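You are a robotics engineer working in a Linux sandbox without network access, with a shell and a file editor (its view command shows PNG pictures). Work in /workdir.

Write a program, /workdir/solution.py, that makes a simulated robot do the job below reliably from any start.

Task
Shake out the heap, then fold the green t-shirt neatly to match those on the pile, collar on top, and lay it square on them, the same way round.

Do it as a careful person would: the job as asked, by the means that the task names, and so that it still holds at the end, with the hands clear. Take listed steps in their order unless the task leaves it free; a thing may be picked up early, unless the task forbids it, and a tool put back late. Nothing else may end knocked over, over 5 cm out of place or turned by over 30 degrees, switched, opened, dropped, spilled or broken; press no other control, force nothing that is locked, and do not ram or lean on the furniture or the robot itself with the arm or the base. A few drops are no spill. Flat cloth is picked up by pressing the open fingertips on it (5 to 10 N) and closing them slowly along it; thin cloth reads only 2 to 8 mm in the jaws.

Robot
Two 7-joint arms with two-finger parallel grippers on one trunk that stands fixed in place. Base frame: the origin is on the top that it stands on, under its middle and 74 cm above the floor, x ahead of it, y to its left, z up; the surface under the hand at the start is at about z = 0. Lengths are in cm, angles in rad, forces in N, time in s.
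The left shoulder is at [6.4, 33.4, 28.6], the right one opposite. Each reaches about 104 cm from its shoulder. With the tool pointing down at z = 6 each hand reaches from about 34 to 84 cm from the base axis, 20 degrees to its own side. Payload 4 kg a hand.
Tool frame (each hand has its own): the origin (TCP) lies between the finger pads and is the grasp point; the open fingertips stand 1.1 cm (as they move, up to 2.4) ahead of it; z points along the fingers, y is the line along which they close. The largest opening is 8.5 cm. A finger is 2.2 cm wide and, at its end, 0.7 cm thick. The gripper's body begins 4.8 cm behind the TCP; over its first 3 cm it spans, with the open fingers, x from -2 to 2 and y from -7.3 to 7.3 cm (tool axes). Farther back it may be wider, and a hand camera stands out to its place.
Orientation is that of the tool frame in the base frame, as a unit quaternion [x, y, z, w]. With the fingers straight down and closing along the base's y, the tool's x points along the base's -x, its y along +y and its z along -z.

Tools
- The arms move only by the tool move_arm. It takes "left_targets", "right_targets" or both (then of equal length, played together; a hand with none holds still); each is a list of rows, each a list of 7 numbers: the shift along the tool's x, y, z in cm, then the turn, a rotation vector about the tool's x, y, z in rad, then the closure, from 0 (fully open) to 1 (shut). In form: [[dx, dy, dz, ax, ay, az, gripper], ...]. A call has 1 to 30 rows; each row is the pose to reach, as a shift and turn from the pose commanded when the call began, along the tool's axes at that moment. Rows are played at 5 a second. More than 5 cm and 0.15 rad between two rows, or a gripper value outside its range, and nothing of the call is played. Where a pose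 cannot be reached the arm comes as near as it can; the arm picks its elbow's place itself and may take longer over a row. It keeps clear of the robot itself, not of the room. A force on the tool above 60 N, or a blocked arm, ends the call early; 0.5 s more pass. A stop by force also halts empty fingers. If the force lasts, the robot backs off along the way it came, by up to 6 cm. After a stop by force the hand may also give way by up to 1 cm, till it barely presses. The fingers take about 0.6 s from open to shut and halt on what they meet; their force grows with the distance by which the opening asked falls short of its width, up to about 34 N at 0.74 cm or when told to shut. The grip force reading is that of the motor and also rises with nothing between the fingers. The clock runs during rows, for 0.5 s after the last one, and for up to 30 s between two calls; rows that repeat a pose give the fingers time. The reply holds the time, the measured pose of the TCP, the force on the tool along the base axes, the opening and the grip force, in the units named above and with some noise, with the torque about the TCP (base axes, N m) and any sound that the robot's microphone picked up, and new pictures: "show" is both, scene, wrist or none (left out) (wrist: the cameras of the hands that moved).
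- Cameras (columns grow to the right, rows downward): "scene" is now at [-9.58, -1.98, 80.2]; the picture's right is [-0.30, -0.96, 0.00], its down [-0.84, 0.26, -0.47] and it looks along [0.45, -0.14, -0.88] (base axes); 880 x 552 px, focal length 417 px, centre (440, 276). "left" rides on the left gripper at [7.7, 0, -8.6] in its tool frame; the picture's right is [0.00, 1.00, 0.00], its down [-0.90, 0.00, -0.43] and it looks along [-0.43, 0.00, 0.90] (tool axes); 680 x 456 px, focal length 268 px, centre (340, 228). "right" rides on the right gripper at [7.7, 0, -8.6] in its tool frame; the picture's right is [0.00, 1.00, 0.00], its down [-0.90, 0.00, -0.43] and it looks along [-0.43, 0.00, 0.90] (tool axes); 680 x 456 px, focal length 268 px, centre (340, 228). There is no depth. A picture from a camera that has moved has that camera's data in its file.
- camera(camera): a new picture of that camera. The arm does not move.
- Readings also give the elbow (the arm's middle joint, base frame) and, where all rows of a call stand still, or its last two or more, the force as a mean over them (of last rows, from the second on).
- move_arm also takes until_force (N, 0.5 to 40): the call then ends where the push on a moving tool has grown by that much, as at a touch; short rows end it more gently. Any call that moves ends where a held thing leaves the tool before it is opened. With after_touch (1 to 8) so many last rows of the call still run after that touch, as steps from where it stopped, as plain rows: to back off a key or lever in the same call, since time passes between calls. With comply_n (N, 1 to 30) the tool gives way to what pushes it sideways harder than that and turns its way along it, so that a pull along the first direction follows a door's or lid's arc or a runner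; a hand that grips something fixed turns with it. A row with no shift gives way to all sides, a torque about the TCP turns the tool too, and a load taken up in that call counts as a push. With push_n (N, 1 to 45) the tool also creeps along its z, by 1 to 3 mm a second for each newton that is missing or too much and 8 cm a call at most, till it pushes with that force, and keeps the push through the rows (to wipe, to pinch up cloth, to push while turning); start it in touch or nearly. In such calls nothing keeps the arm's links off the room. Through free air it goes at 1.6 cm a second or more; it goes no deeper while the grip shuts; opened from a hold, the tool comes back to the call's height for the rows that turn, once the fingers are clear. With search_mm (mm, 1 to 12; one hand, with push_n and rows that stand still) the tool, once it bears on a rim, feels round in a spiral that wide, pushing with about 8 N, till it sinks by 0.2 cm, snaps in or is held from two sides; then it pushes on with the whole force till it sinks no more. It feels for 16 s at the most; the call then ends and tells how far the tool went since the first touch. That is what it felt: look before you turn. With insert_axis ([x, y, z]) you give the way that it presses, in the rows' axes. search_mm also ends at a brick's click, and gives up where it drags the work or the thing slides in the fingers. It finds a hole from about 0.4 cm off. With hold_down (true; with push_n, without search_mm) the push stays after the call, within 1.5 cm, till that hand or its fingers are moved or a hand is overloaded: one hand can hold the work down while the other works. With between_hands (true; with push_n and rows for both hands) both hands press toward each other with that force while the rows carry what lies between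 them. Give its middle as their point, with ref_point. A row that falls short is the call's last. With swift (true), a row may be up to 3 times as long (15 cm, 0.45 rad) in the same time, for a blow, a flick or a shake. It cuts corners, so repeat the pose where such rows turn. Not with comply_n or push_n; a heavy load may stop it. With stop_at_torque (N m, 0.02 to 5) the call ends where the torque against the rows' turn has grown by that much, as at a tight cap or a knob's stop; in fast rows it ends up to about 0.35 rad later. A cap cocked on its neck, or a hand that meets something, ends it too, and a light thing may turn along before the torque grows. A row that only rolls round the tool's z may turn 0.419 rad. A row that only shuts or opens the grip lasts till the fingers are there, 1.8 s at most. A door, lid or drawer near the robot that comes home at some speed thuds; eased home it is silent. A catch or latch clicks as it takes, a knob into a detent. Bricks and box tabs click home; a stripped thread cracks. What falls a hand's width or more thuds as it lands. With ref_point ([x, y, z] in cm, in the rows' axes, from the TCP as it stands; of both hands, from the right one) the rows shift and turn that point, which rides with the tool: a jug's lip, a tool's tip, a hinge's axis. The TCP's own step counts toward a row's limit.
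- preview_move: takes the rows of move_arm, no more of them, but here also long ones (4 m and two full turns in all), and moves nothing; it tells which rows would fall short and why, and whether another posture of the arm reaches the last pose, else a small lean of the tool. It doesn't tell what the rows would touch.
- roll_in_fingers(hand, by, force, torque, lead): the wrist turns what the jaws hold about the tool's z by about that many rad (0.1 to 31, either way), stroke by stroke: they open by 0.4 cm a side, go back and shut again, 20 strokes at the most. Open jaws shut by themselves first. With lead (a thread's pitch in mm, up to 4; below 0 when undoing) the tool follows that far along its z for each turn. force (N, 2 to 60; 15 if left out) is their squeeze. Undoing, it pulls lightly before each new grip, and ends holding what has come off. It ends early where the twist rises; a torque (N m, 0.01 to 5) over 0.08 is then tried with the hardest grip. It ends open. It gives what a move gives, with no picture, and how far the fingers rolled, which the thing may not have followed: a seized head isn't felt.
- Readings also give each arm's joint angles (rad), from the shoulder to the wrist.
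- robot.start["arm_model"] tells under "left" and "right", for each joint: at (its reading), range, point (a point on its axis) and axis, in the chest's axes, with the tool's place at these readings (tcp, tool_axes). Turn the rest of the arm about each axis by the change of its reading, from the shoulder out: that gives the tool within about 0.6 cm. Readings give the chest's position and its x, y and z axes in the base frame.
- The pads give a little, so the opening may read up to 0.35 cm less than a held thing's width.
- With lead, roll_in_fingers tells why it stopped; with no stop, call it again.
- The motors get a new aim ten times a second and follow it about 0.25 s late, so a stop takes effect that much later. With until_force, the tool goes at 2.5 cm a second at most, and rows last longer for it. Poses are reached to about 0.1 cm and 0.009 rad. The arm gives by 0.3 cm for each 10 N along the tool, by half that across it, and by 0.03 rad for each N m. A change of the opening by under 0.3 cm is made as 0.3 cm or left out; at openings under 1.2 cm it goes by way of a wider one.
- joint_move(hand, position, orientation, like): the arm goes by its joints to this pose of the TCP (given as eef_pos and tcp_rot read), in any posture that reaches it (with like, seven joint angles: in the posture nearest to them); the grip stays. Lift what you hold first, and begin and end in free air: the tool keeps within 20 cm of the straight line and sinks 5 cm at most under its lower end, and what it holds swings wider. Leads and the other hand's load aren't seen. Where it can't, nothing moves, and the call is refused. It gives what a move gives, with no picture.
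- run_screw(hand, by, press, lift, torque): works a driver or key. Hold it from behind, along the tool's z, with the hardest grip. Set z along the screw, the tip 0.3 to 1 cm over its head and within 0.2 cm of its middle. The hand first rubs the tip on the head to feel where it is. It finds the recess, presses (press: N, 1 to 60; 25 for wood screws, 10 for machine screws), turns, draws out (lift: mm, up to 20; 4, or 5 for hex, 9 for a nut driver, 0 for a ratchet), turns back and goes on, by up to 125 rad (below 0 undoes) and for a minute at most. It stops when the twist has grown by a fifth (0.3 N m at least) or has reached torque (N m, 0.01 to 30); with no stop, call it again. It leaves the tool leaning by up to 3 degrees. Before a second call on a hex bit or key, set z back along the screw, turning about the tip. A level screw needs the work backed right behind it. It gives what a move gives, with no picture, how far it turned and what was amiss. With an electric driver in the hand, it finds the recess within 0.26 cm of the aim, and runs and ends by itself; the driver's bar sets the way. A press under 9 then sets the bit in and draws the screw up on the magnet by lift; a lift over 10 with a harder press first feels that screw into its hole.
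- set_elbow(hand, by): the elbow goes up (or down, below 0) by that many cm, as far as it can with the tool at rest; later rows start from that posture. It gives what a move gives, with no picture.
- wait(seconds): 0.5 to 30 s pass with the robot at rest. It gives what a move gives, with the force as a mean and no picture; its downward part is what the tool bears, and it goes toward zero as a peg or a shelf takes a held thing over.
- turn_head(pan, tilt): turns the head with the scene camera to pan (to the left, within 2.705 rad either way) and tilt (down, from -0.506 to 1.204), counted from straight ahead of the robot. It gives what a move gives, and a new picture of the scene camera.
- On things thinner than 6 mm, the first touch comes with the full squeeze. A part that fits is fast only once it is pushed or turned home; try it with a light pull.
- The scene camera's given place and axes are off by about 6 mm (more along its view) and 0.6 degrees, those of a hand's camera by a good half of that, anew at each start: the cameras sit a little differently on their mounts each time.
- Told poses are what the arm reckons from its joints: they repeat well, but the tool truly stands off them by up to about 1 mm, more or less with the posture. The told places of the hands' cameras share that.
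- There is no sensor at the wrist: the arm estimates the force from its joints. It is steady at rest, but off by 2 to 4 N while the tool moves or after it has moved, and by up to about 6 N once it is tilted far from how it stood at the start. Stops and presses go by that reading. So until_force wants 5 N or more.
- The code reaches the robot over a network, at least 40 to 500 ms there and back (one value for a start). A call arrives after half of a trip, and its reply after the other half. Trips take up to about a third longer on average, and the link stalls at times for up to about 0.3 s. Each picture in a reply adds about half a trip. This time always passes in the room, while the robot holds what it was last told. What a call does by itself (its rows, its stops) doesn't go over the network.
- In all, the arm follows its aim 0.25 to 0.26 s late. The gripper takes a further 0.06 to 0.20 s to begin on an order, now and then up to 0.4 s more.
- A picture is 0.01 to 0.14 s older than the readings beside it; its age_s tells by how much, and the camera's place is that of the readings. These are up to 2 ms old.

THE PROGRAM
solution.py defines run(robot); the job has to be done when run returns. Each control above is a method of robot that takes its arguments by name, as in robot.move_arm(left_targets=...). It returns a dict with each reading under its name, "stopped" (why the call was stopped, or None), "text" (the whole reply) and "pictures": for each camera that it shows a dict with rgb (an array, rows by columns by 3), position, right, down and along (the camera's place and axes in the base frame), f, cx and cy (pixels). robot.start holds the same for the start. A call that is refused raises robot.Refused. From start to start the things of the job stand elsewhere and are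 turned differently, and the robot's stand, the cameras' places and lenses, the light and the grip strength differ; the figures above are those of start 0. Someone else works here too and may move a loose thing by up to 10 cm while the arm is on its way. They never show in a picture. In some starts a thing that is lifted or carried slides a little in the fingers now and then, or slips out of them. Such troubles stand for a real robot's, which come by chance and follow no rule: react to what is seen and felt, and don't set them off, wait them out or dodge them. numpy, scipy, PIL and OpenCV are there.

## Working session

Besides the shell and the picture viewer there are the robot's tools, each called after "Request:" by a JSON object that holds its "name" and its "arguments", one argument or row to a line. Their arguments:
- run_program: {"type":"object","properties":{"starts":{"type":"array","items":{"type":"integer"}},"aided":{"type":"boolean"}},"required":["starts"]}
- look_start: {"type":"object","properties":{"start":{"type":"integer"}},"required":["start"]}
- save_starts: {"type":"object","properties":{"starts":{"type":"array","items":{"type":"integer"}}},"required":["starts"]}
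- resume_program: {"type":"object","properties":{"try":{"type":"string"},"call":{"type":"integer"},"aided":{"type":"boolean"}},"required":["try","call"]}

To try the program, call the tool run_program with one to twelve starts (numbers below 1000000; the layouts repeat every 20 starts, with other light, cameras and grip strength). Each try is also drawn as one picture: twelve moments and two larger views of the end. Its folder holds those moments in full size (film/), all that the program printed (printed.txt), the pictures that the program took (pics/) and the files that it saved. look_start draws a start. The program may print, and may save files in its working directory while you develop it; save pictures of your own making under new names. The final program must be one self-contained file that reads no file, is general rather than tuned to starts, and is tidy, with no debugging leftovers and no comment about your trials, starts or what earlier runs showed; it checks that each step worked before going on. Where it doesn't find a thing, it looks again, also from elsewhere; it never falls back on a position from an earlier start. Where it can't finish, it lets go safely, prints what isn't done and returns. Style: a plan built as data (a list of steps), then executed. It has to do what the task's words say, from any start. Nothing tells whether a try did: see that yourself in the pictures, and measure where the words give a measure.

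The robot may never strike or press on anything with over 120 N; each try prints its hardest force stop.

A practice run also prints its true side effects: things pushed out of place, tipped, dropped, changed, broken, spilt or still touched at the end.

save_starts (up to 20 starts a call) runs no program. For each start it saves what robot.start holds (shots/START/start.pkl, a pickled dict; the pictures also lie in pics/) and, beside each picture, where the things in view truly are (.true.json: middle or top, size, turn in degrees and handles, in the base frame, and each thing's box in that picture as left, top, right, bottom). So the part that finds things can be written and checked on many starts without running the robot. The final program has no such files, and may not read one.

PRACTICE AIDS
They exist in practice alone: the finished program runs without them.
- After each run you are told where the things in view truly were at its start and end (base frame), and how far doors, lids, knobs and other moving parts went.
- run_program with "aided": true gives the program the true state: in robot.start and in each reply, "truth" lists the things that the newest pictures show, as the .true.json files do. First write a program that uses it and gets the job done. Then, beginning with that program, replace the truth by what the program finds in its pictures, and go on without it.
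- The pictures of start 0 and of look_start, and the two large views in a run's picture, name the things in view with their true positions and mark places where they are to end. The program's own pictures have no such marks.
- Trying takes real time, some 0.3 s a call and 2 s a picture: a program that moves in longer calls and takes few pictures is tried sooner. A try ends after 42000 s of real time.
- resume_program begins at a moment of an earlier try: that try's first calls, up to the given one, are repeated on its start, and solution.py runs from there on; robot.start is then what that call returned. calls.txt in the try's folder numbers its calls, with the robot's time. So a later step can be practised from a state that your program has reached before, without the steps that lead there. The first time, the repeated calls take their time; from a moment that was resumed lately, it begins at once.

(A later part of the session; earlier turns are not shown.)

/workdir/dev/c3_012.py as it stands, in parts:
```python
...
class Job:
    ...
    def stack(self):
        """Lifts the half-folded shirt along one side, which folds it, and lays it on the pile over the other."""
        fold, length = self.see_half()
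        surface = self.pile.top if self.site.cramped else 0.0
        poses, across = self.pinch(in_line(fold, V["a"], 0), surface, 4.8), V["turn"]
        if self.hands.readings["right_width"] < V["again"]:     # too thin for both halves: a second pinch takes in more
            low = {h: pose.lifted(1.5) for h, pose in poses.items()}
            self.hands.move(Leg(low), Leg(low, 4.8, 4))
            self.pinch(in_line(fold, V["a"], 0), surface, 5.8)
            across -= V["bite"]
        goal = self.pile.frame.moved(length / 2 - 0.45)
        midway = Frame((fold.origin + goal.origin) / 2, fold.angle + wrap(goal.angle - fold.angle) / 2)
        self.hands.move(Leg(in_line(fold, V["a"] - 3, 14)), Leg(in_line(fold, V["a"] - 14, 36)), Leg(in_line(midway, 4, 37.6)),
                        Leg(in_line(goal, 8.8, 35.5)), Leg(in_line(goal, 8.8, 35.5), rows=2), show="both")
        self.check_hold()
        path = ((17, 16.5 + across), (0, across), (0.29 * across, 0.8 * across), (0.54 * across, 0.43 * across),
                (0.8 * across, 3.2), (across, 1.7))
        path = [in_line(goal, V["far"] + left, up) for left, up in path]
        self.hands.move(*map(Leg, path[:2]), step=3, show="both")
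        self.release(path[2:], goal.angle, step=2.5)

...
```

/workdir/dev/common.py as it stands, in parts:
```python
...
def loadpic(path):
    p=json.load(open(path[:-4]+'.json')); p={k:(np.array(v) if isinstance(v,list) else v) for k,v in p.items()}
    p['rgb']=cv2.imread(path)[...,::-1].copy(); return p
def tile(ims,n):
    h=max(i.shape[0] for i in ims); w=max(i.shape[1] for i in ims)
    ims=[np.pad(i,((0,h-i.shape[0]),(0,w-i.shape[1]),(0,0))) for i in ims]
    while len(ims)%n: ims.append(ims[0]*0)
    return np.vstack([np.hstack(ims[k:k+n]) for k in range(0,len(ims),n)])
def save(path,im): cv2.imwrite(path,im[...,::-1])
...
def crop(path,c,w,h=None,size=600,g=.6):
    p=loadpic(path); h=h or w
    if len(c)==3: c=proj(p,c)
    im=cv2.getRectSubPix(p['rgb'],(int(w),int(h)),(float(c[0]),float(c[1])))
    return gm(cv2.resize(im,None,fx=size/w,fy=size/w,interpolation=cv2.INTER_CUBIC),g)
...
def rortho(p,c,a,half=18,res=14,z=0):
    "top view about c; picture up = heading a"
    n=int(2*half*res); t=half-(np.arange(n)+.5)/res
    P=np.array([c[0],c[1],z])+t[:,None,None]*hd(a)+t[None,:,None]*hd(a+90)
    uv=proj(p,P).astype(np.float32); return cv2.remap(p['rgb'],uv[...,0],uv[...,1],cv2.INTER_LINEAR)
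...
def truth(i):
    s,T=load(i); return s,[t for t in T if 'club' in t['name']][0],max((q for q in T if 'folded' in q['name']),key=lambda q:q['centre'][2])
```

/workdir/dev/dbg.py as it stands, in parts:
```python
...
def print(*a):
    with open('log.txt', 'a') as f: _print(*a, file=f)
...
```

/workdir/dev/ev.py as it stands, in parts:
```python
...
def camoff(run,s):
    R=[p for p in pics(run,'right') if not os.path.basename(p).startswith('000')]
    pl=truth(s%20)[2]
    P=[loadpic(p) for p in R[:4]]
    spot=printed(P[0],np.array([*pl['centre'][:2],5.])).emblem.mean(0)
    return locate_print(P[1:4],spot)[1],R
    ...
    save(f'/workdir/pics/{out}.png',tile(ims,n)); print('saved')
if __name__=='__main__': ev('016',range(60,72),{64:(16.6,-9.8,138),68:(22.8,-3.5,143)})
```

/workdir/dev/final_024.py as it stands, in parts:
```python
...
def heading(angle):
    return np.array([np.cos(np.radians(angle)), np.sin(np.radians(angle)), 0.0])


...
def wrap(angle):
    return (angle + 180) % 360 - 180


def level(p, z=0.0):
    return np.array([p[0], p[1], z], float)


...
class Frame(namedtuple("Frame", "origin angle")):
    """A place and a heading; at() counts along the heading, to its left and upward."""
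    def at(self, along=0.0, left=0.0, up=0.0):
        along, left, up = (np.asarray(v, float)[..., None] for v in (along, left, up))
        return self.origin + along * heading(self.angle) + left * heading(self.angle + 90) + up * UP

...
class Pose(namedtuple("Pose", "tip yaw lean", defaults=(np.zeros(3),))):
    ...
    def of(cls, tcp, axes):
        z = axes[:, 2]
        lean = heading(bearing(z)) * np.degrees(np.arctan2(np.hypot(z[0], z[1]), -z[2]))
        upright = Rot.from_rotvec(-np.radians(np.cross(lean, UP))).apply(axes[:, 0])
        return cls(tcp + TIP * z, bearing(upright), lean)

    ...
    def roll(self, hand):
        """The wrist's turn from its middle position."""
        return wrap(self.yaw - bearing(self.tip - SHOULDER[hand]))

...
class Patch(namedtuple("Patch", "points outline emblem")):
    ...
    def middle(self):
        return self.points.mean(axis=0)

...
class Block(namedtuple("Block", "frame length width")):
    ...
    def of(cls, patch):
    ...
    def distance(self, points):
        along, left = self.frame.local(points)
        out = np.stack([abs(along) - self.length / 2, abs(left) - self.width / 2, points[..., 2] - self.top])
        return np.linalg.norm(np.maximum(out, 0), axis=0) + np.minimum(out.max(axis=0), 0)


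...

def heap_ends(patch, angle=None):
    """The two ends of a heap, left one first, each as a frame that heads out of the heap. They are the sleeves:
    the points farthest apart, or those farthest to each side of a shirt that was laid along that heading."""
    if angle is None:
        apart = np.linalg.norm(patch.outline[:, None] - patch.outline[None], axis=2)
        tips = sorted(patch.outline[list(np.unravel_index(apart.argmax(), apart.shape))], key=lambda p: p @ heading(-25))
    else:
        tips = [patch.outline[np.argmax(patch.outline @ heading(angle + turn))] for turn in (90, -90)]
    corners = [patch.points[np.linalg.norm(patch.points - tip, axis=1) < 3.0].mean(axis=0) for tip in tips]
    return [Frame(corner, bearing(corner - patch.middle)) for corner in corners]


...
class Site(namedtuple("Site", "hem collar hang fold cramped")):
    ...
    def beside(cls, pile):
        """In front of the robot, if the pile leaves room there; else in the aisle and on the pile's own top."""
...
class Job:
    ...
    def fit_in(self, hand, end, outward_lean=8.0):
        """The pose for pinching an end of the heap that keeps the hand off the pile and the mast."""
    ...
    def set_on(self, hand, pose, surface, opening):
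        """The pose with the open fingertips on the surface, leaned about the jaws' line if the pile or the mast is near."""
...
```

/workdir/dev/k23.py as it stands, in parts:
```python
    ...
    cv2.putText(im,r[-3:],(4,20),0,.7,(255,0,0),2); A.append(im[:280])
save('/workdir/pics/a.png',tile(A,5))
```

View /workdir/runs/024_start75/film.png

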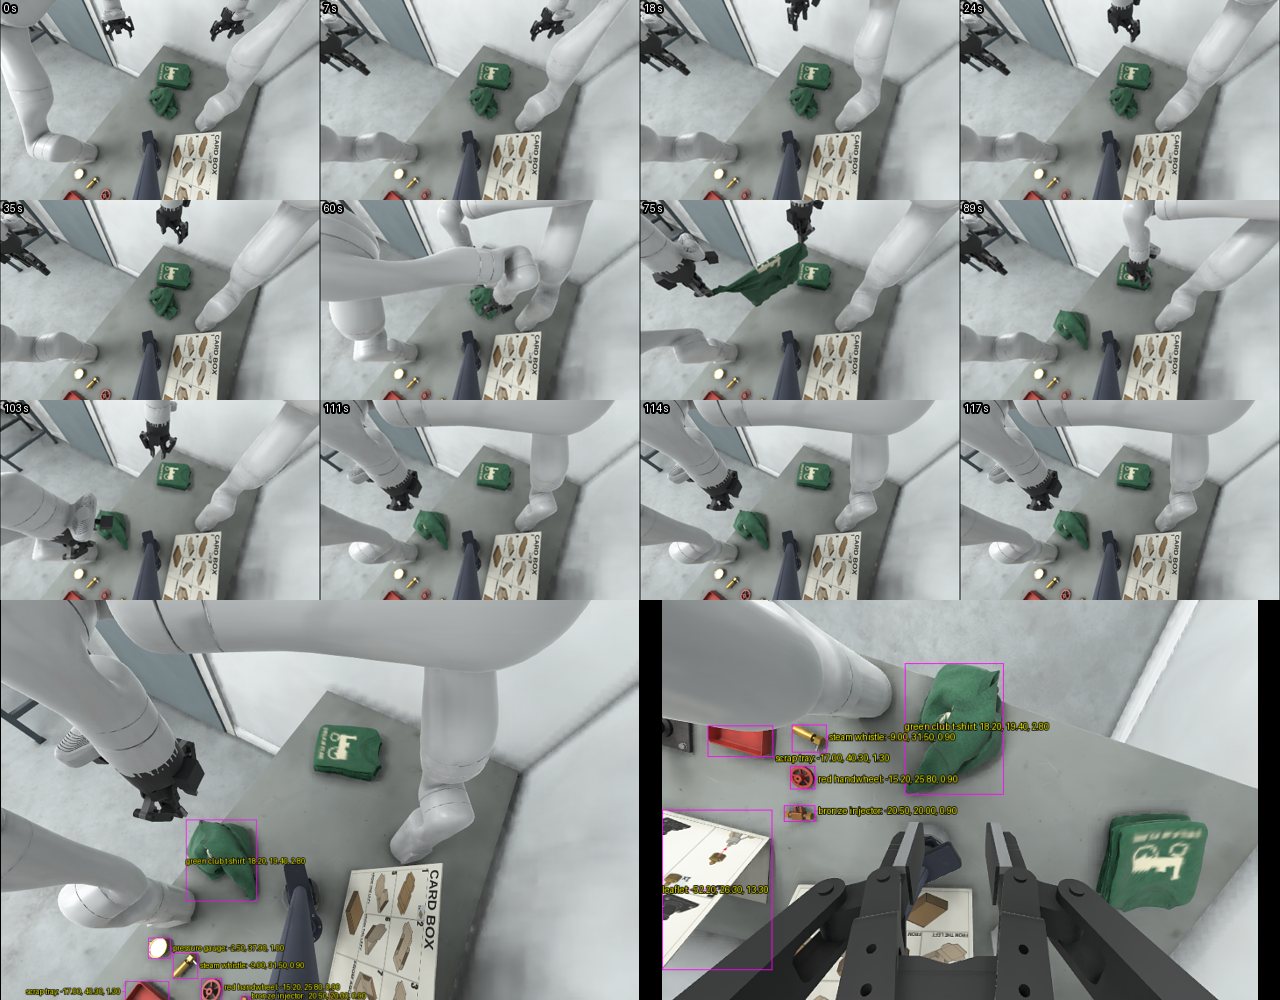

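View /workdir/runs/024_start76/film.png

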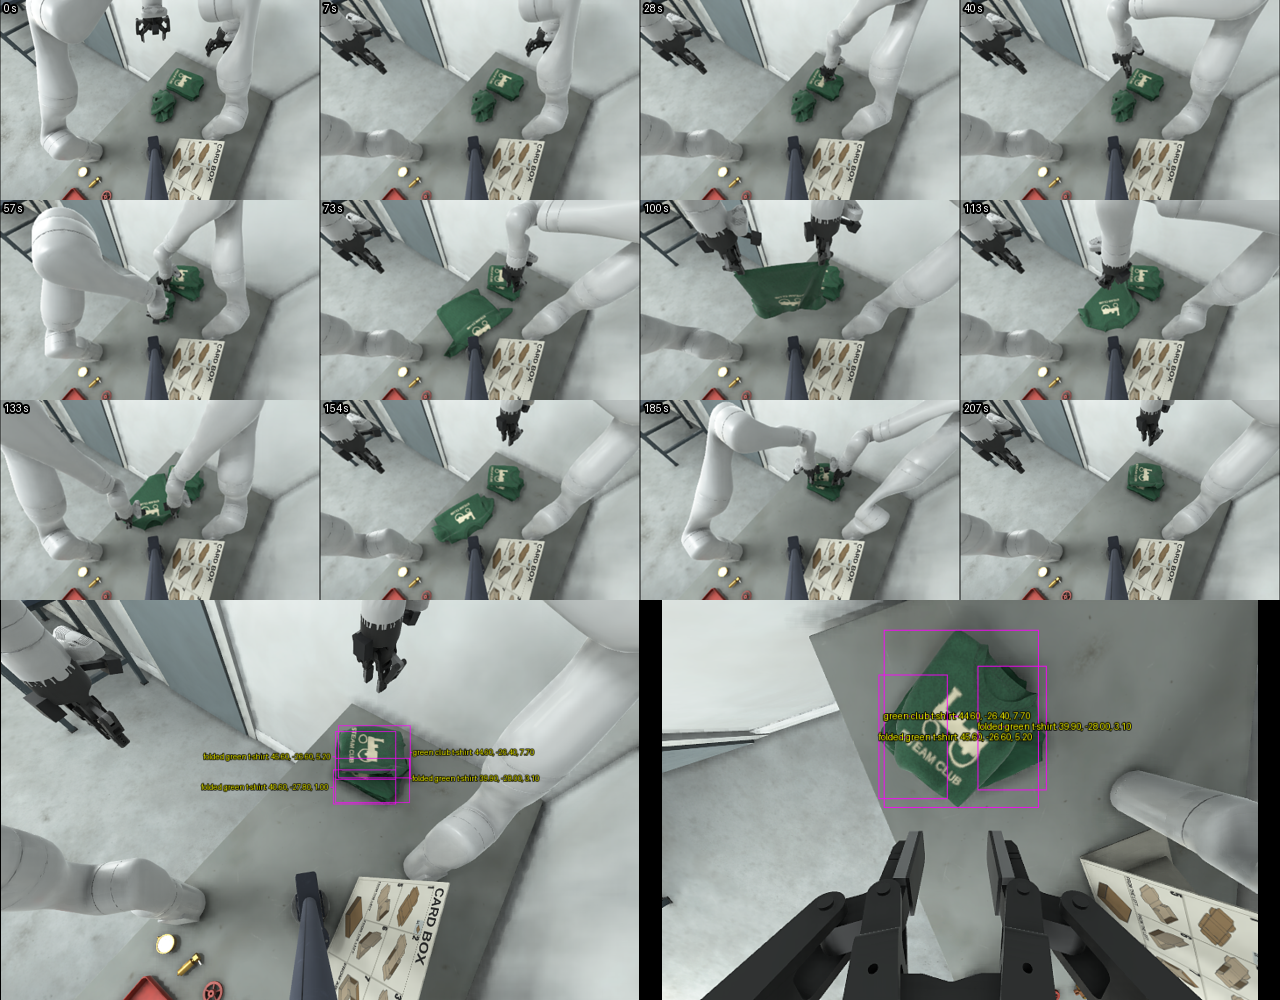

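```bash
cd /workdir/dev; cat > k26.py <<'E'
from ev import *
import runpy,pickle,sys
G=runpy.run_path('/workdir/dev/final_024.py')
np.set_printoptions(precision=1,suppress=True)
class R:
    start={'left_width':8.5,'right_width':8.5}
def state(run,s):
    off,Rr=camoff(run,s); pl=truth(s%20)[2]
    def P(path):
        p=loadpic(path); p['cx']+=off[0]; p['cy']+=off[1]; return p
    job=G['Job'](R()); spot=level(pl['centre'],6.2); p=P(Rr[4])
    job.pile=G['Block'].of(G['printed'](p,G['printed'](p,spot,reach=13).emblem.mean(axis=0),reach=11)); job.site=G['Site'].beside(job.pile)
    p=P(Rr[5]); heap=G['largest'](p,level(p['position'],.4),35,job.pile)
    return job,heap,p
if __name__=='__main__':
  ims=[]
  for s in range(72,84):
    job,heap,p=state(f'024_start{s}',s); ends=G['heap_ends'](heap)
    left=job.fit_in('left',ends[0]); right=job.fit_in('right',ends[1],8+max(0,left.lean@heading(ends[0].angle))/2)
    out=f'{s} pile{job.pile.frame.origin} {job.pile.frame.angle:.0f}'
    im=gm(rortho(p,heap.middle[:2]+[5,-5],180,26,8,.4),.6); px=lambda q:rpx(q,heap.middle[:2]+[5,-5],180,26,8)
    for h,q,e in(('left',left,ends[0]),('right',right,ends[1])):
        q=job.set_on(h,q,-.1,3.2)
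        out+=f' | {h} tip{q.tip} out {e.angle:.0f} yaw-out {wrap(q.yaw-e.angle):.0f} lean out {q.lean@heading(e.angle):.0f} side {q.lean@heading(e.angle+90):.0f} clear {job.pile.distance(G["approach"](q)).min():.1f}'
        c=Frame(q.tip,q.yaw); cv2.polylines(im,[np.array([px(c.at(x,y)) for x,y in((1.1,1.6),(1.1,-1.6),(-1.1,-1.6),(-1.1,1.6))])],True,(255,0,0),1)
    cv2.polylines(im,[np.array([px(job.pile.frame.at(x*job.pile.length/2,y*job.pile.width/2)) for x,y in((1,1),(1,-1),(-1,-1),(-1,1))])],True,(0,0,255),1)
    print(out); cv2.putText(im,str(s),(4,20),0,.7,(255,0,0),2); ims.append(im)
  save('/workdir/pics/a.png',tile(ims,4))
E
python3 k26.py
python3 - <<'E'
from PIL import Image
import glob
F=sorted(glob.glob('/workdir/runs/024_start76/film/*'))[2:6]+sorted(glob.glob('/workdir/runs/024_start75/film/*'))[5:7]
ims=[Image.open(f) for f in F]; print(F,ims[0].size)
w,h=ims[0].size
W=Image.new('RGB',(3*600,2*520))
for i,m in enumerate(ims): W.paste(m.crop((int(w*.27),0,int(w*.77),int(h*.69))).resize((600,520),Image.LANCZOS),(i%3*600,i//3*520))
W.save('/workdir/pics/b.png')
E
```

```text
72 pile[ 42.2 -28.6   6.2] 74 | left tip[ 16.5 -12.1   0.1] out -178 yaw-out -172 lean out -8 side -1 clear 12.9 | right tip[ 37.6 -10.3   0.1] out 8 yaw-out 8 lean out -8 side -1 clear 1.0
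73 pile[ 39.  -32.7   6.2] 52 | left tip[ 10.9 -11.8   0.1] out 157 yaw-out -172 lean out -8 side -1 clear 18.0 | right tip[ 31.4 -19.   -0. ] out -15 yaw-out 8 lean out -4 side -1 clear 1.2
74 pile[ 35.8 -33.5   6.2] 62 | left tip[ 14.6 -15.9   0.1] out -171 yaw-out -172 lean out -8 side -1 clear 11.4 | right tip[ 35.9 -11.1   0.1] out 17 yaw-out 8 lean out -8 side -1 clear 4.6
75 pile[ 41.5 -25.7   6.2] 69 | left tip[ 14.6 -14.6   0.1] out -178 yaw-out -172 lean out -8 side -1 clear 12.7 | right tip[ 35.6 -12.3   0.1] out 10 yaw-out -32 lean out 7 side -4 clear 0.2
76 pile[ 40.5 -26.2   6.2] 56 | left tip[18.7 -4.6  0.1] out 153 yaw-out -172 lean out -8 side -1 clear 13.2 | right tip[ 38.2 -12.8  -0. ] out -19 yaw-out -62 lean out 2 side -4 clear -0.3
77 pile[ 41.3 -30.7   6.2] 42 | left tip[15.1  0.8 -0. ] out 154 yaw-out -172 lean out -4 side -1 clear 23.7 | right tip[34.6 -6.9  0.1] out -17 yaw-out 8 lean out -8 side -1 clear 6.7
78 pile[ 41.  -30.    6.2] 65 | left tip[15.4 -6.2  0.1] out -178 yaw-out -172 lean out -8 side -1 clear 17.2 | right tip[36.7 -4.4  0.1] out 8 yaw-out 8 lean out -8 side -1 clear 6.1
79 pile[ 38.1 -21.4   6.2] 58 | left tip[11.5  0.   0.1] out 140 yaw-out -172 lean out 12 side 2 clear 13.7 | right tip[ 28.4 -12.2   0.1] out -32 yaw-out 8 lean out -8 side -1 clear 1.1
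80 pile[ 42.  -34.8   6.2] 39 | left tip[ 13.3 -15.5   0.1] out 169 yaw-out -172 lean out -8 side -1 clear 17.6 | right tip[ 34.4 -18.2   0.1] out -3 yaw-out 8 lean out -8 side -1 clear 2.4
81 pile[ 45.6 -28.1   6.2] 60 | left tip[16.6 -9.9  0.1] out 175 yaw-out -172 lean out -8 side -1 clear 17.7 | right tip[ 38.  -10.3   0.1] out 2 yaw-out 8 lean out -8 side -1 clear 1.5
82 pile[ 39.3 -33.6   6.2] 22 | left tip[ 12.7 -10.4   0.1] out 154 yaw-out -172 lean out -8 side -1 clear 16.3 | right tip[ 32.3 -18.4   0.1] out -18 yaw-out 8 lean out -8 side -1 clear 1.5
83 pile[ 34.2 -32.3   6.2] 72 | left tip[17.1 -1.5  0.1] out 142 yaw-out -172 lean out -8 side -1 clear 14.1 | right tip[ 34.5 -13.1   0.1] out -30 yaw-out 8 lean out -8 side -1 clear 1.9
['/workdir/runs/024_start76/film/02_28s.png', '/workdir/runs/024_start76/film/03_40s.png', '/workdir/runs/024_start76/film/04_57s.png', '/workdir/runs/024_start76/film/05_73s.png', '/workdir/runs/024_start75/film/05_60s.png', '/workdir/runs/024_start75/film/06_75s.png'] (640, 400)
```

View /workdir/pics/a.png

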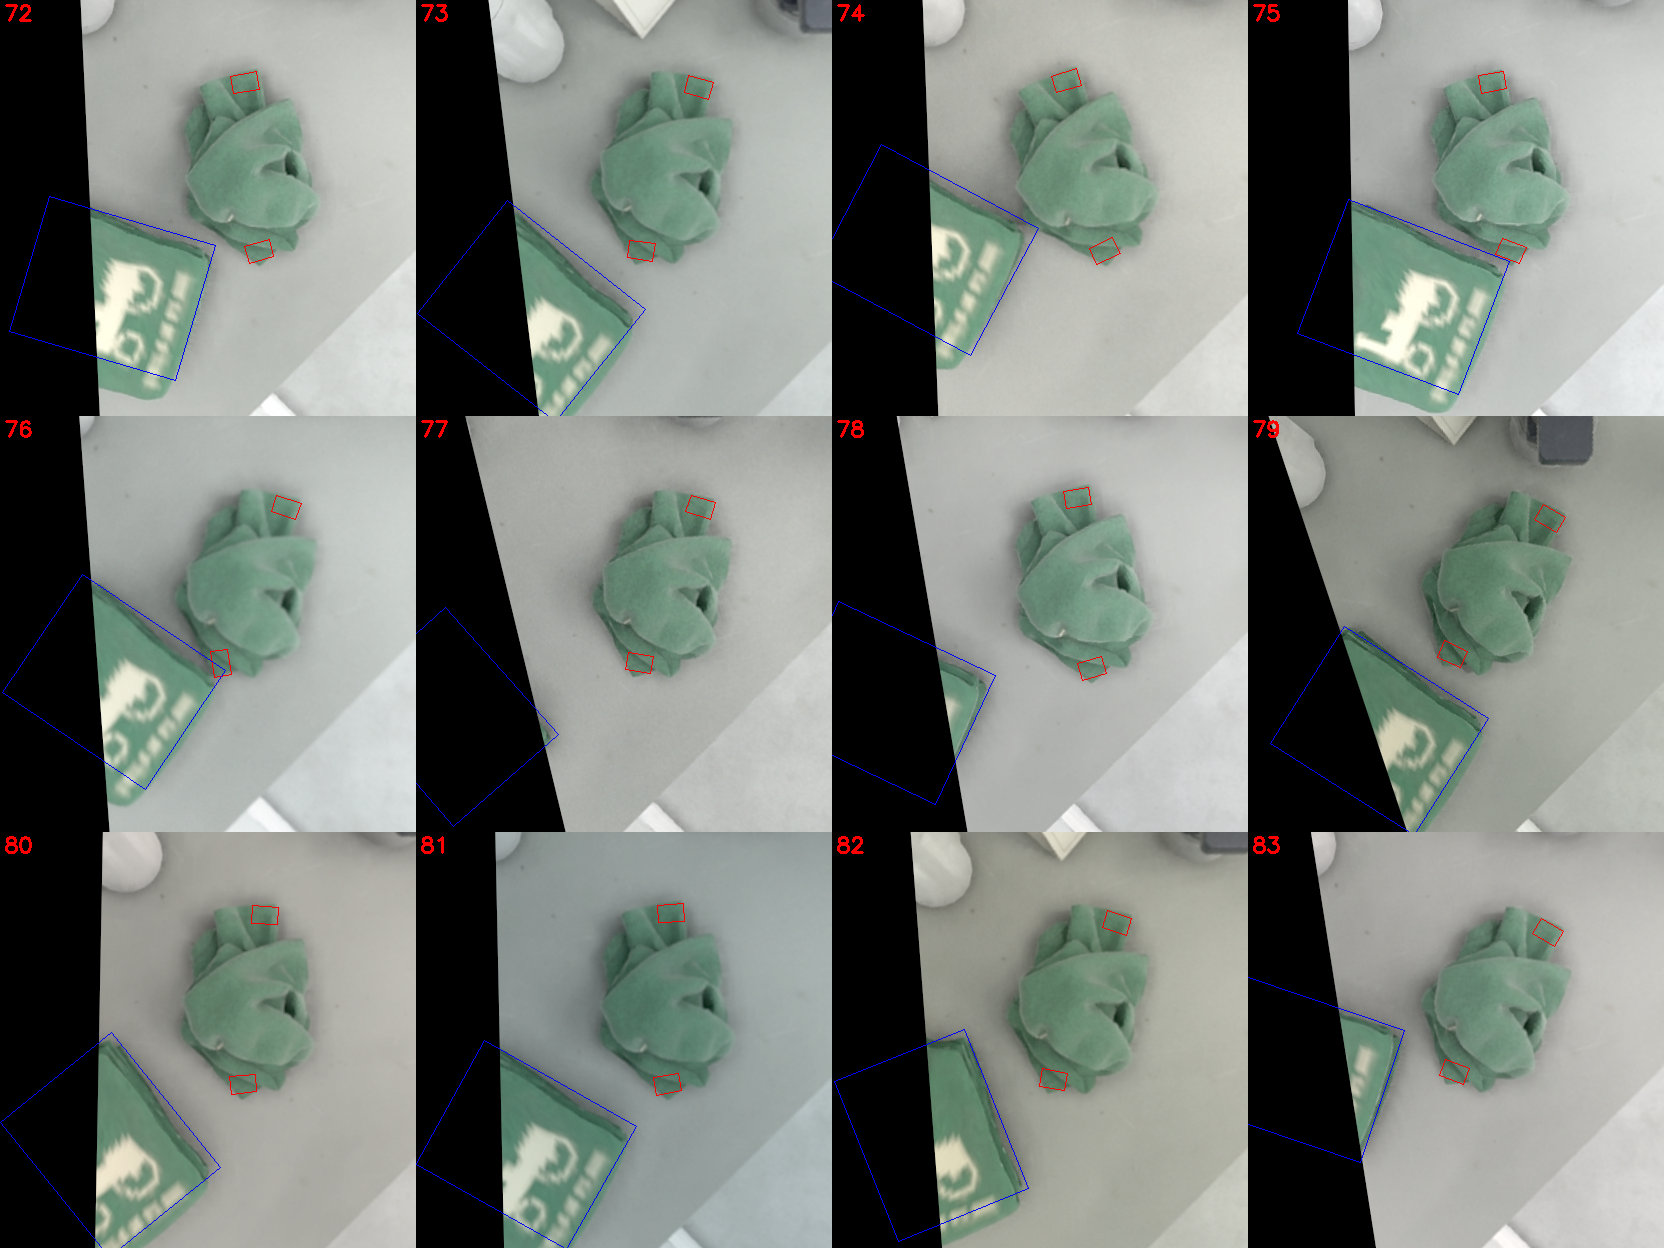

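View /workdir/pics/b.png

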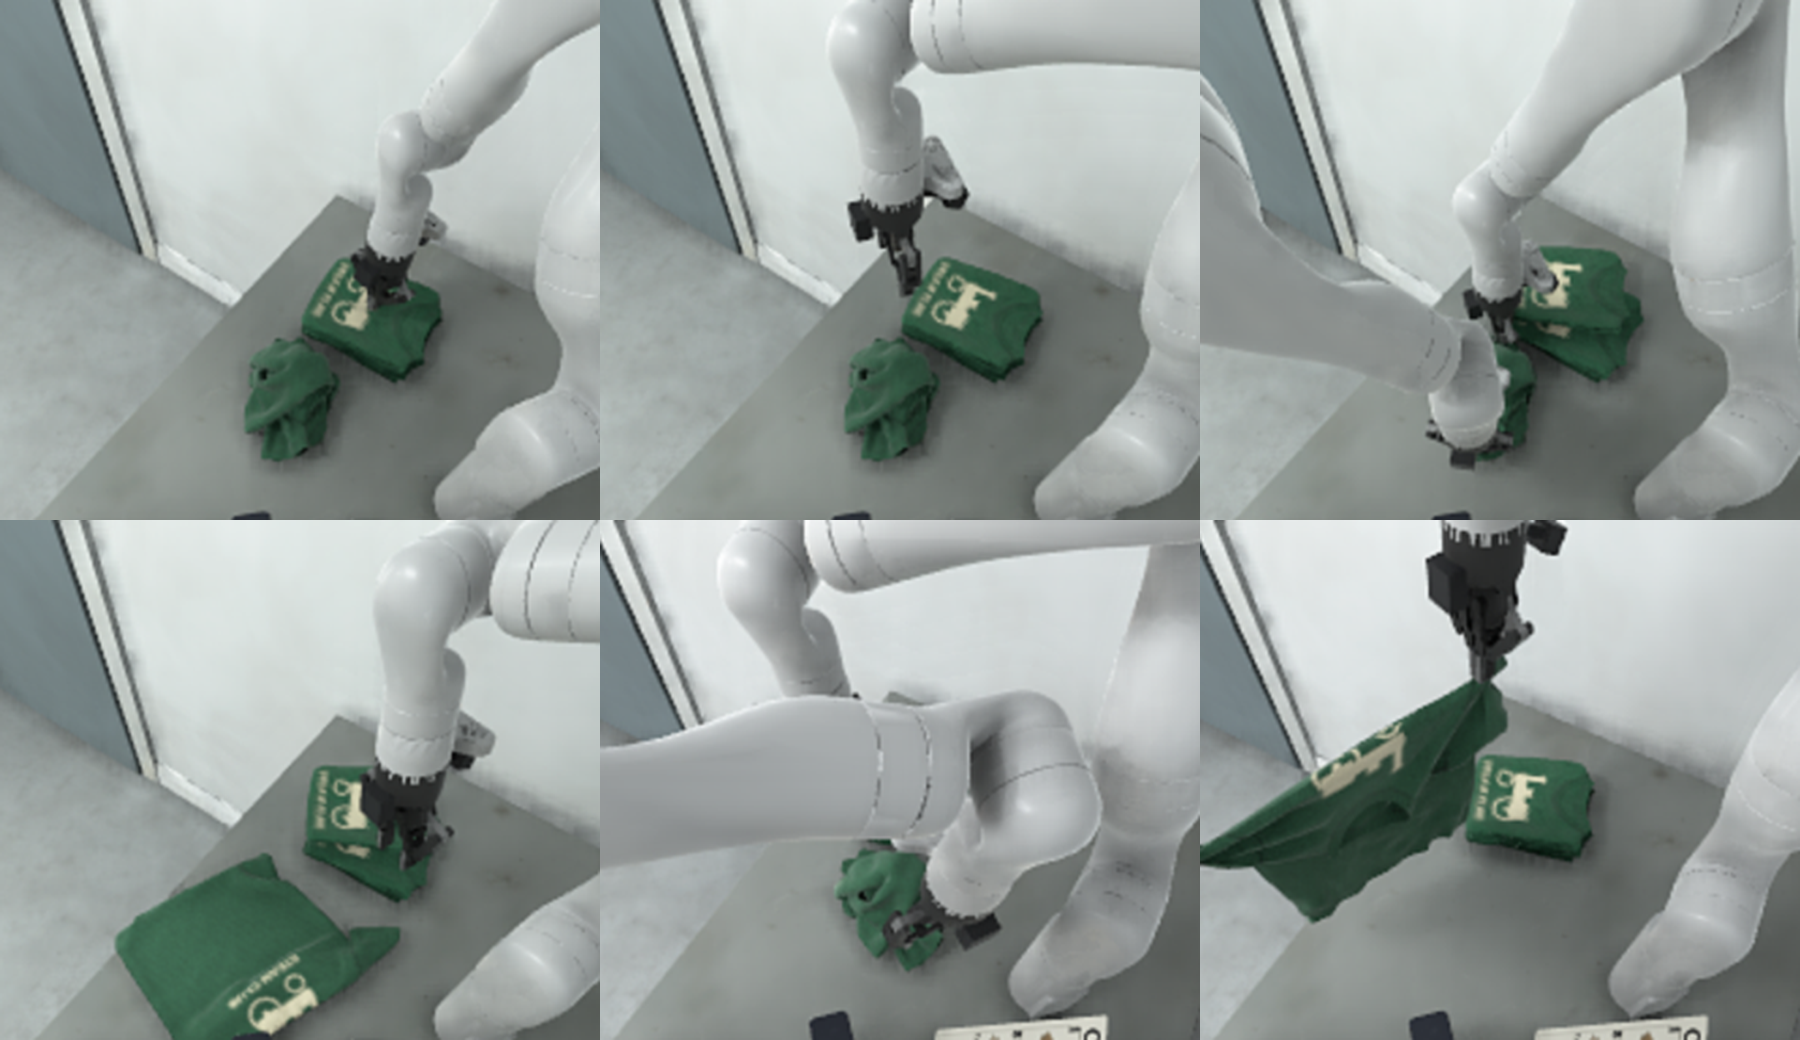

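```bash
cd /workdir/dev; cat > k27.py <<'E'
from k26 import *
ims=[]
for s in (78,77,75,76):
    job,heap,p=state(f'024_start{s}',s); e=G['heap_ends'](heap)[1]
    c=e.origin[:2]; a=e.angle
    im=gm(rortho(p,c,a,9,26,.4),.55); px=lambda q:rpx(q,c,a,9,26)
    f=Frame(e.origin,a+8); cv2.polylines(im,[np.array([px(f.at(x,y)) for x,y in((1.1,1.6),(1.1,-1.6),(-1.1,-1.6),(-1.1,1.6))])],True,(255,0,0),1)
    cv2.polylines(im,[np.array([px(job.pile.frame.at(x*job.pile.length/2,y*job.pile.width/2)) for x,y in((1,1),(1,-1),(-1,-1),(-1,1))])],True,(0,0,255),1)
    pl=truth(s%20)[2]; T=Frame(np.array(pl['centre']),pl['yaw']-90)
    cv2.polylines(im,[np.array([px(T.at(x*11.45,y*9.45)) for x,y in((1,1),(1,-1),(-1,-1),(-1,1))])],True,(255,0,255),1)
    for q in heap.outline[::2]: cv2.circle(im,px(q),1,(255,255,0),-1)
    ims.append(im)
save('/workdir/pics/a.png',tile(ims,4))
print(truth(16)[2])
E
python3 k27.py; grep -h -A2 "shake_out/pinch move_arm\|shake_out/shake\|shake_out/stretch" /workdir/runs/013_start9/log.txt /workdir/runs/013_start0/log.txt /workdir/runs/013_start11/log.txt| cut -c1-110; ls /workdir/runs | grep -E "start(9|15|16|29|35|36|49|55|56|69)$" | tr '\n' ' '
```

```text
{'name': 'folded green t-shirt', 'centre': [40.4, -26.4, 5.2], 'size': [18.9, 22.9, 2.1], 'yaw': 143.0, 'tilt': 0, 'foot_top_z': [4.2, 6.2], 'box': [445, 49, 640, 244]}
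#21 shake_out/pinch move_arm rows=2 t=55.8 real=200   
    l p=[11.75, -16.02, 15.35] F=[-0.5, 0.9, 0.5] w=3.17 g=0.1 q=[1.52, 0.58, -0.02, 1.58, 0.18, 0.98, -1.7] 
    r p=[33.7, -15.01, 15.37] F=[-1.0, -0.6, 2.3] w=3.17 g=0.0 q=[0.7, 0.26, 0.01, 2.14, 0.19, 0.72, -1.53]
--
#22 shake_out/pinch move_arm rows=10 t=64.3 real=1227   
    l p=[13.54, -15.87, 5.37] F=[0.1, 2.0, 0.1] w=0.29 g=5.6 q=[1.51, 0.74, 0.01, 1.68, 0.2, 0.73, -1.7] 
    r p=[35.02, -16.23, 5.38] F=[-1.7, -0.3, 1.6] w=0.32 g=20.6 q=[0.71, 0.51, 0.09, 2.26, 0.27, 0.35, -1.58]
--
#24 shake_out/stretch move_arm rows=7 t=70.5 real=1439  stopped in row 7 (right hand): the force on the tool c
    l p=[19.8, 22.95, 40.05] F=[2.0, -2.3, -0.7] w=0.29 g=5.0 q=[1.26, -0.4, 0.34, 1.84, 0.13, 1.68, 0.2] 
    r p=[39.38, -18.88, 40.03] F=[-1.9, 4.0, 0.8] w=0.29 g=20.2 q=[0.54, 0.11, 0.17, 1.44, -0.02, 1.58, -1.51]
--
#25 shake_out/shake move_arm rows=8 t=73.3 real=1529   
    l p=[20.09, 22.52, 41.99] F=[1.4, -0.2, -1.1] w=0.29 g=5.5 q=[1.11, -0.35, 0.26, 1.76, 0.09, 1.73, 0.29] 
    r p=[39.18, -18.44, 41.95] F=[-2.7, 1.4, 0.5] w=0.29 g=19.9 q=[0.54, 0.12, 0.15, 1.38, -0.01, 1.66, -1.53]
--
#71 shake_out/pinch move_arm rows=2 t=222.6 real=4305   
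    l p=[18.17, 14.67, 15.04] F=[0.5, 1.3, -0.1] w=3.17 g=0.0 q=[1.1, 0.22, -0.07, 2.26, 0.18, 0.9, 0.39] 
    r p=[26.27, -5.5, 15.01] F=[0.3, -0.3, 1.8] w=3.24 g=0.0 q=[0.65, 0.32, -0.04, 2.1, -0.37, 0.78, -1.19]
--
#72 shake_out/pinch move_arm rows=10 t=231.6 real=4603   
    l p=[18.64, 18.02, 5.52] F=[0.0, 2.2, -1.5] w=0.29 g=19.8 q=[1.13, 0.47, 0.04, 2.46, 0.3, 0.44, 0.3] 
    r p=[23.79, -2.92, 5.54] F=[-1.2, 1.2, -0.2] w=0.61 g=8.3 q=[0.68, 0.56, -0.14, 2.2, -0.52, 0.43, -1.1]
--
#74 shake_out/stretch move_arm rows=23 t=236.0 real=4730  stopped in row 5 (right hand): the force on the tool
    l p=[25.17, 12.83, 40.06] F=[1.4, -2.6, -2.0] w=0.25 g=19.9 q=[0.94, -0.09, 0.12, 1.65, 0.01, 1.58, 0.32] 
    r p=[36.25, -10.91, 40.02] F=[-1.8, 3.3, 0.2] w=0.5 g=19.7 q=[0.7, 0.14, 0.09, 1.4, -0.02, 1.6, -1.74]
--
#75 shake_out/shake move_arm rows=8 t=238.8 real=4805   
    l p=[25.42, 12.4, 41.93] F=[2.1, -0.5, -1.0] w=0.25 g=19.9 q=[0.89, -0.07, 0.07, 1.57, 0.01, 1.65, 0.31] 
    r p=[36.15, -10.55, 41.99] F=[-1.3, 1.2, 2.3] w=0.5 g=19.4 q=[0.69, 0.14, 0.06, 1.34, -0.01, 1.66, -1.76]
--
#116 shake_out/pinch move_arm rows=2 t=364.6 real=6338   
    l p=[21.47, 18.88, 14.72] F=[0.1, 2.4, -1.2] w=3.24 g=0.0 q=[0.96, 0.27, 0.0, 2.24, 0.18, 0.96, 0.32] 
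    r p=[21.08, -11.68, 15.29] F=[-0.9, 0.0, 2.1] w=3.24 g=0.1 q=[0.96, 0.12, 0.04, 2.33, -0.05, 0.67, -2.31]
--
#117 shake_out/pinch move_arm rows=10 t=368.9 real=6430   
    l p=[20.7, 23.28, 5.55] F=[1.1, 2.2, -1.9] w=0.76 g=11.0 q=[0.94, 0.5, 0.09, 2.46, 0.28, 0.5, 0.27] 
    r p=[21.02, -11.28, 5.37] F=[-0.3, 0.1, 0.9] w=0.43 g=20.0 q=[0.92, 0.44, -0.02, 2.45, -0.07, 0.23, -2.31]
--
#119 shake_out/stretch move_arm rows=12 t=375.2 real=6591  stopped in row 12 (right hand): the force on the to
    l p=[21.15, 21.51, 40.04] F=[1.3, -2.5, -1.2] w=0.72 g=9.4 q=[0.91, -0.31, 0.16, 1.8, 0.05, 1.64, 0.38] 
    r p=[40.44, -19.69, 39.91] F=[-1.7, 2.6, 1.6] w=0.4 g=19.9 q=[0.57, 0.13, 0.25, 1.43, -0.04, 1.59, -1.46]
--
#120 shake_out/shake move_arm rows=8 t=378.1 real=6660   
    l p=[21.34, 21.09, 42.04] F=[1.5, -2.2, -1.3] w=0.72 g=10.1 q=[0.9, -0.29, 0.16, 1.73, 0.04, 1.7, 0.39] 
    r p=[40.22, -19.32, 42.02] F=[-2.2, 2.3, 0.9] w=0.4 g=19.9 q=[0.56, 0.13, 0.22, 1.36, -0.02, 1.66, -1.48]
--
#21 shake_out/pinch move_arm rows=2 t=55.2 real=187   
    l p=[11.4, -15.57, 15.32] F=[0.1, 0.2, 1.0] w=3.17 g=0.1 q=[1.54, 0.56, 0.0, 1.62, 0.17, 0.95, -1.58] 
    r p=[36.58, -18.06, 15.27] F=[0.1, 0.0, 1.0] w=3.23 g=0.1 q=[0.39, 0.38, -0.04, 1.96, -0.03, 0.93, -0.3]
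--
#22 shake_out/pinch move_arm rows=10 t=64.0 real=625   
    l p=[13.29, -15.61, 5.42] F=[-0.9, -1.1, -0.3] w=0.29 g=11.9 q=[1.53, 0.73, 0.03, 1.71, 0.19, 0.69, -1.59]
    r p=[34.82, -18.15, 5.48] F=[-0.4, -0.2, 0.2] w=0.32 g=6.6 q=[0.4, 0.56, -0.04, 2.11, -0.04, 0.6, -0.3]
--
#24 shake_out/stretch move_arm rows=6 t=69.4 real=799   
    l p=[21.17, 21.73, 39.97] F=[-0.4, -1.4, 0.3] w=0.29 g=12.3 q=[1.15, -0.33, 0.31, 1.81, 0.1, 1.65, 0.28] 
    r p=[41.03, -20.7, 39.92] F=[1.4, 1.9, -1.3] w=0.32 g=5.7 q=[0.47, 0.13, 0.16, 1.42, -0.02, 1.59, -1.45]
--
#25 shake_out/shake move_arm rows=8 t=72.1 real=880   
    l p=[21.2, 21.81, 41.99] F=[1.1, -0.8, -0.4] w=0.29 g=12.2 q=[1.14, -0.33, 0.3, 1.74, 0.1, 1.71, 0.29] 
    r p=[40.96, -20.58, 42.1] F=[-1.0, 0.7, -1.4] w=0.29 g=5.5 q=[0.46, 0.14, 0.14, 1.35, -0.01, 1.66, -1.45]
--
variant 11 {'again': 0.47, 'open_pile': 5.6, 'limit': 420, 'fault': ('shake_out/shake', 'right', 'slip', 1)}
job
#1 find_pile/search turn_head rows= t=1.1 real=4 PIC 
--
#21 shake_out/pinch move_arm rows=2 t=54.1 real=176   
    l p=[16.51, -15.56, 15.27] F=[-0.6, -0.6, -0.1] w=3.16 g=0.1 q=[1.45, 0.6, 0.01, 1.56, 0.16, 1.0, -1.74] 
    r p=[41.45, -11.59, 15.36] F=[1.3, -0.4, -0.5] w=3.2 g=0.0 q=[0.51, 0.52, -0.02, 1.71, -0.02, 1.06, -0.16]
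--
#22 shake_out/pinch move_arm rows=10 t=62.4 real=622   
    l p=[18.28, -15.2, 5.48] F=[0.4, -1.5, 0.1] w=0.44 g=21.7 q=[1.42, 0.74, 0.03, 1.66, 0.18, 0.74, -1.74] 
    r p=[39.76, -12.16, 5.41] F=[0.5, 0.1, -0.8] w=0.28 g=5.6 q=[0.52, 0.66, -0.02, 1.87, -0.02, 0.74, -0.17]
--
#24 shake_out/stretch move_arm rows=7 t=68.0 real=873   
    l p=[21.17, 21.73, 40.04] F=[-0.7, -1.5, 0.6] w=0.4 g=34.8 q=[1.1, -0.33, 0.28, 1.81, 0.09, 1.65, 0.31] 
    r p=[40.99, -20.61, 39.93] F=[0.2, 2.4, 0.4] w=0.28 g=5.4 q=[0.58, 0.13, 0.28, 1.42, -0.03, 1.59, -1.43]
--
FAULT ('shake_out/shake', 'right', 'slip', 1)
#25 shake_out/shake move_arm rows=8 t=70.6 real=1009   
    l p=[21.17, 21.84, 41.98] F=[-0.5, -0.9, -0.4] w=0.36 g=34.4 q=[1.1, -0.33, 0.28, 1.74, 0.09, 1.71, 0.3] 
    r p=[40.96, -20.62, 42.06] F=[1.7, 1.1, 0.4] w=0.0 g=28.3 q=[0.56, 0.13, 0.27, 1.35, -0.04, 1.66, -1.43]
--
#36 shake_out/pinch move_arm rows=2 t=112.0 real=1651   
    l p=[25.79, 16.46, 15.34] F=[-2.0, -1.2, -0.4] w=3.2 g=0.0 q=[0.44, 0.14, -0.29, 2.3, 0.07, 0.7, 0.91] 
    r p=[17.43, -15.57, 14.89] F=[1.9, 2.0, 1.7] w=3.2 g=0.1 q=[1.18, 0.25, 0.04, 2.24, 0.12, 0.95, -2.86]
--
#37 shake_out/pinch move_arm rows=10 t=116.1 real=1783   
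    l p=[25.71, 16.47, 5.29] F=[-1.1, -1.5, 0.4] w=0.48 g=35.1 q=[0.56, 0.45, -0.17, 2.44, 0.27, 0.27, 0.72] 
    r p=[17.2, -19.63, 5.55] F=[1.0, 1.0, 0.0] w=0.36 g=34.8 q=[1.29, 0.49, 0.26, 2.46, 0.04, 0.49, -2.72]
--
#39 shake_out/stretch move_arm rows=10 t=121.6 real=1986  stopped in row 10 (right hand): the force on the too
    l p=[21.45, 21.39, 39.99] F=[2.5, -3.9, -0.7] w=0.44 g=35.2 q=[0.3, -0.3, -0.21, 1.79, -0.06, 1.64, 0.63] 
    r p=[40.79, -20.13, 39.91] F=[-1.3, 5.2, 0.2] w=0.36 g=35.0 q=[0.86, 0.14, 0.61, 1.43, -0.09, 1.6, -1.38]
--
#40 shake_out/shake move_arm rows=8 t=124.3 real=2084   
    l p=[21.6, 20.93, 42.06] F=[0.8, -2.9, 1.3] w=0.44 g=35.0 q=[0.31, -0.28, -0.21, 1.72, -0.06, 1.7, 0.61] 
    r p=[40.57, -19.83, 42.04] F=[0.6, 3.2, -0.7] w=0.36 g=34.7 q=[0.82, 0.14, 0.55, 1.36, -0.07, 1.66, -1.43]
003_start16 004_start15 004_start16 004_start9 006_start29 007_start35 007_start36 008_start15 008_start16 009_start15 009_start9 011_start56 012_start9 013_start9 016_start69 
```

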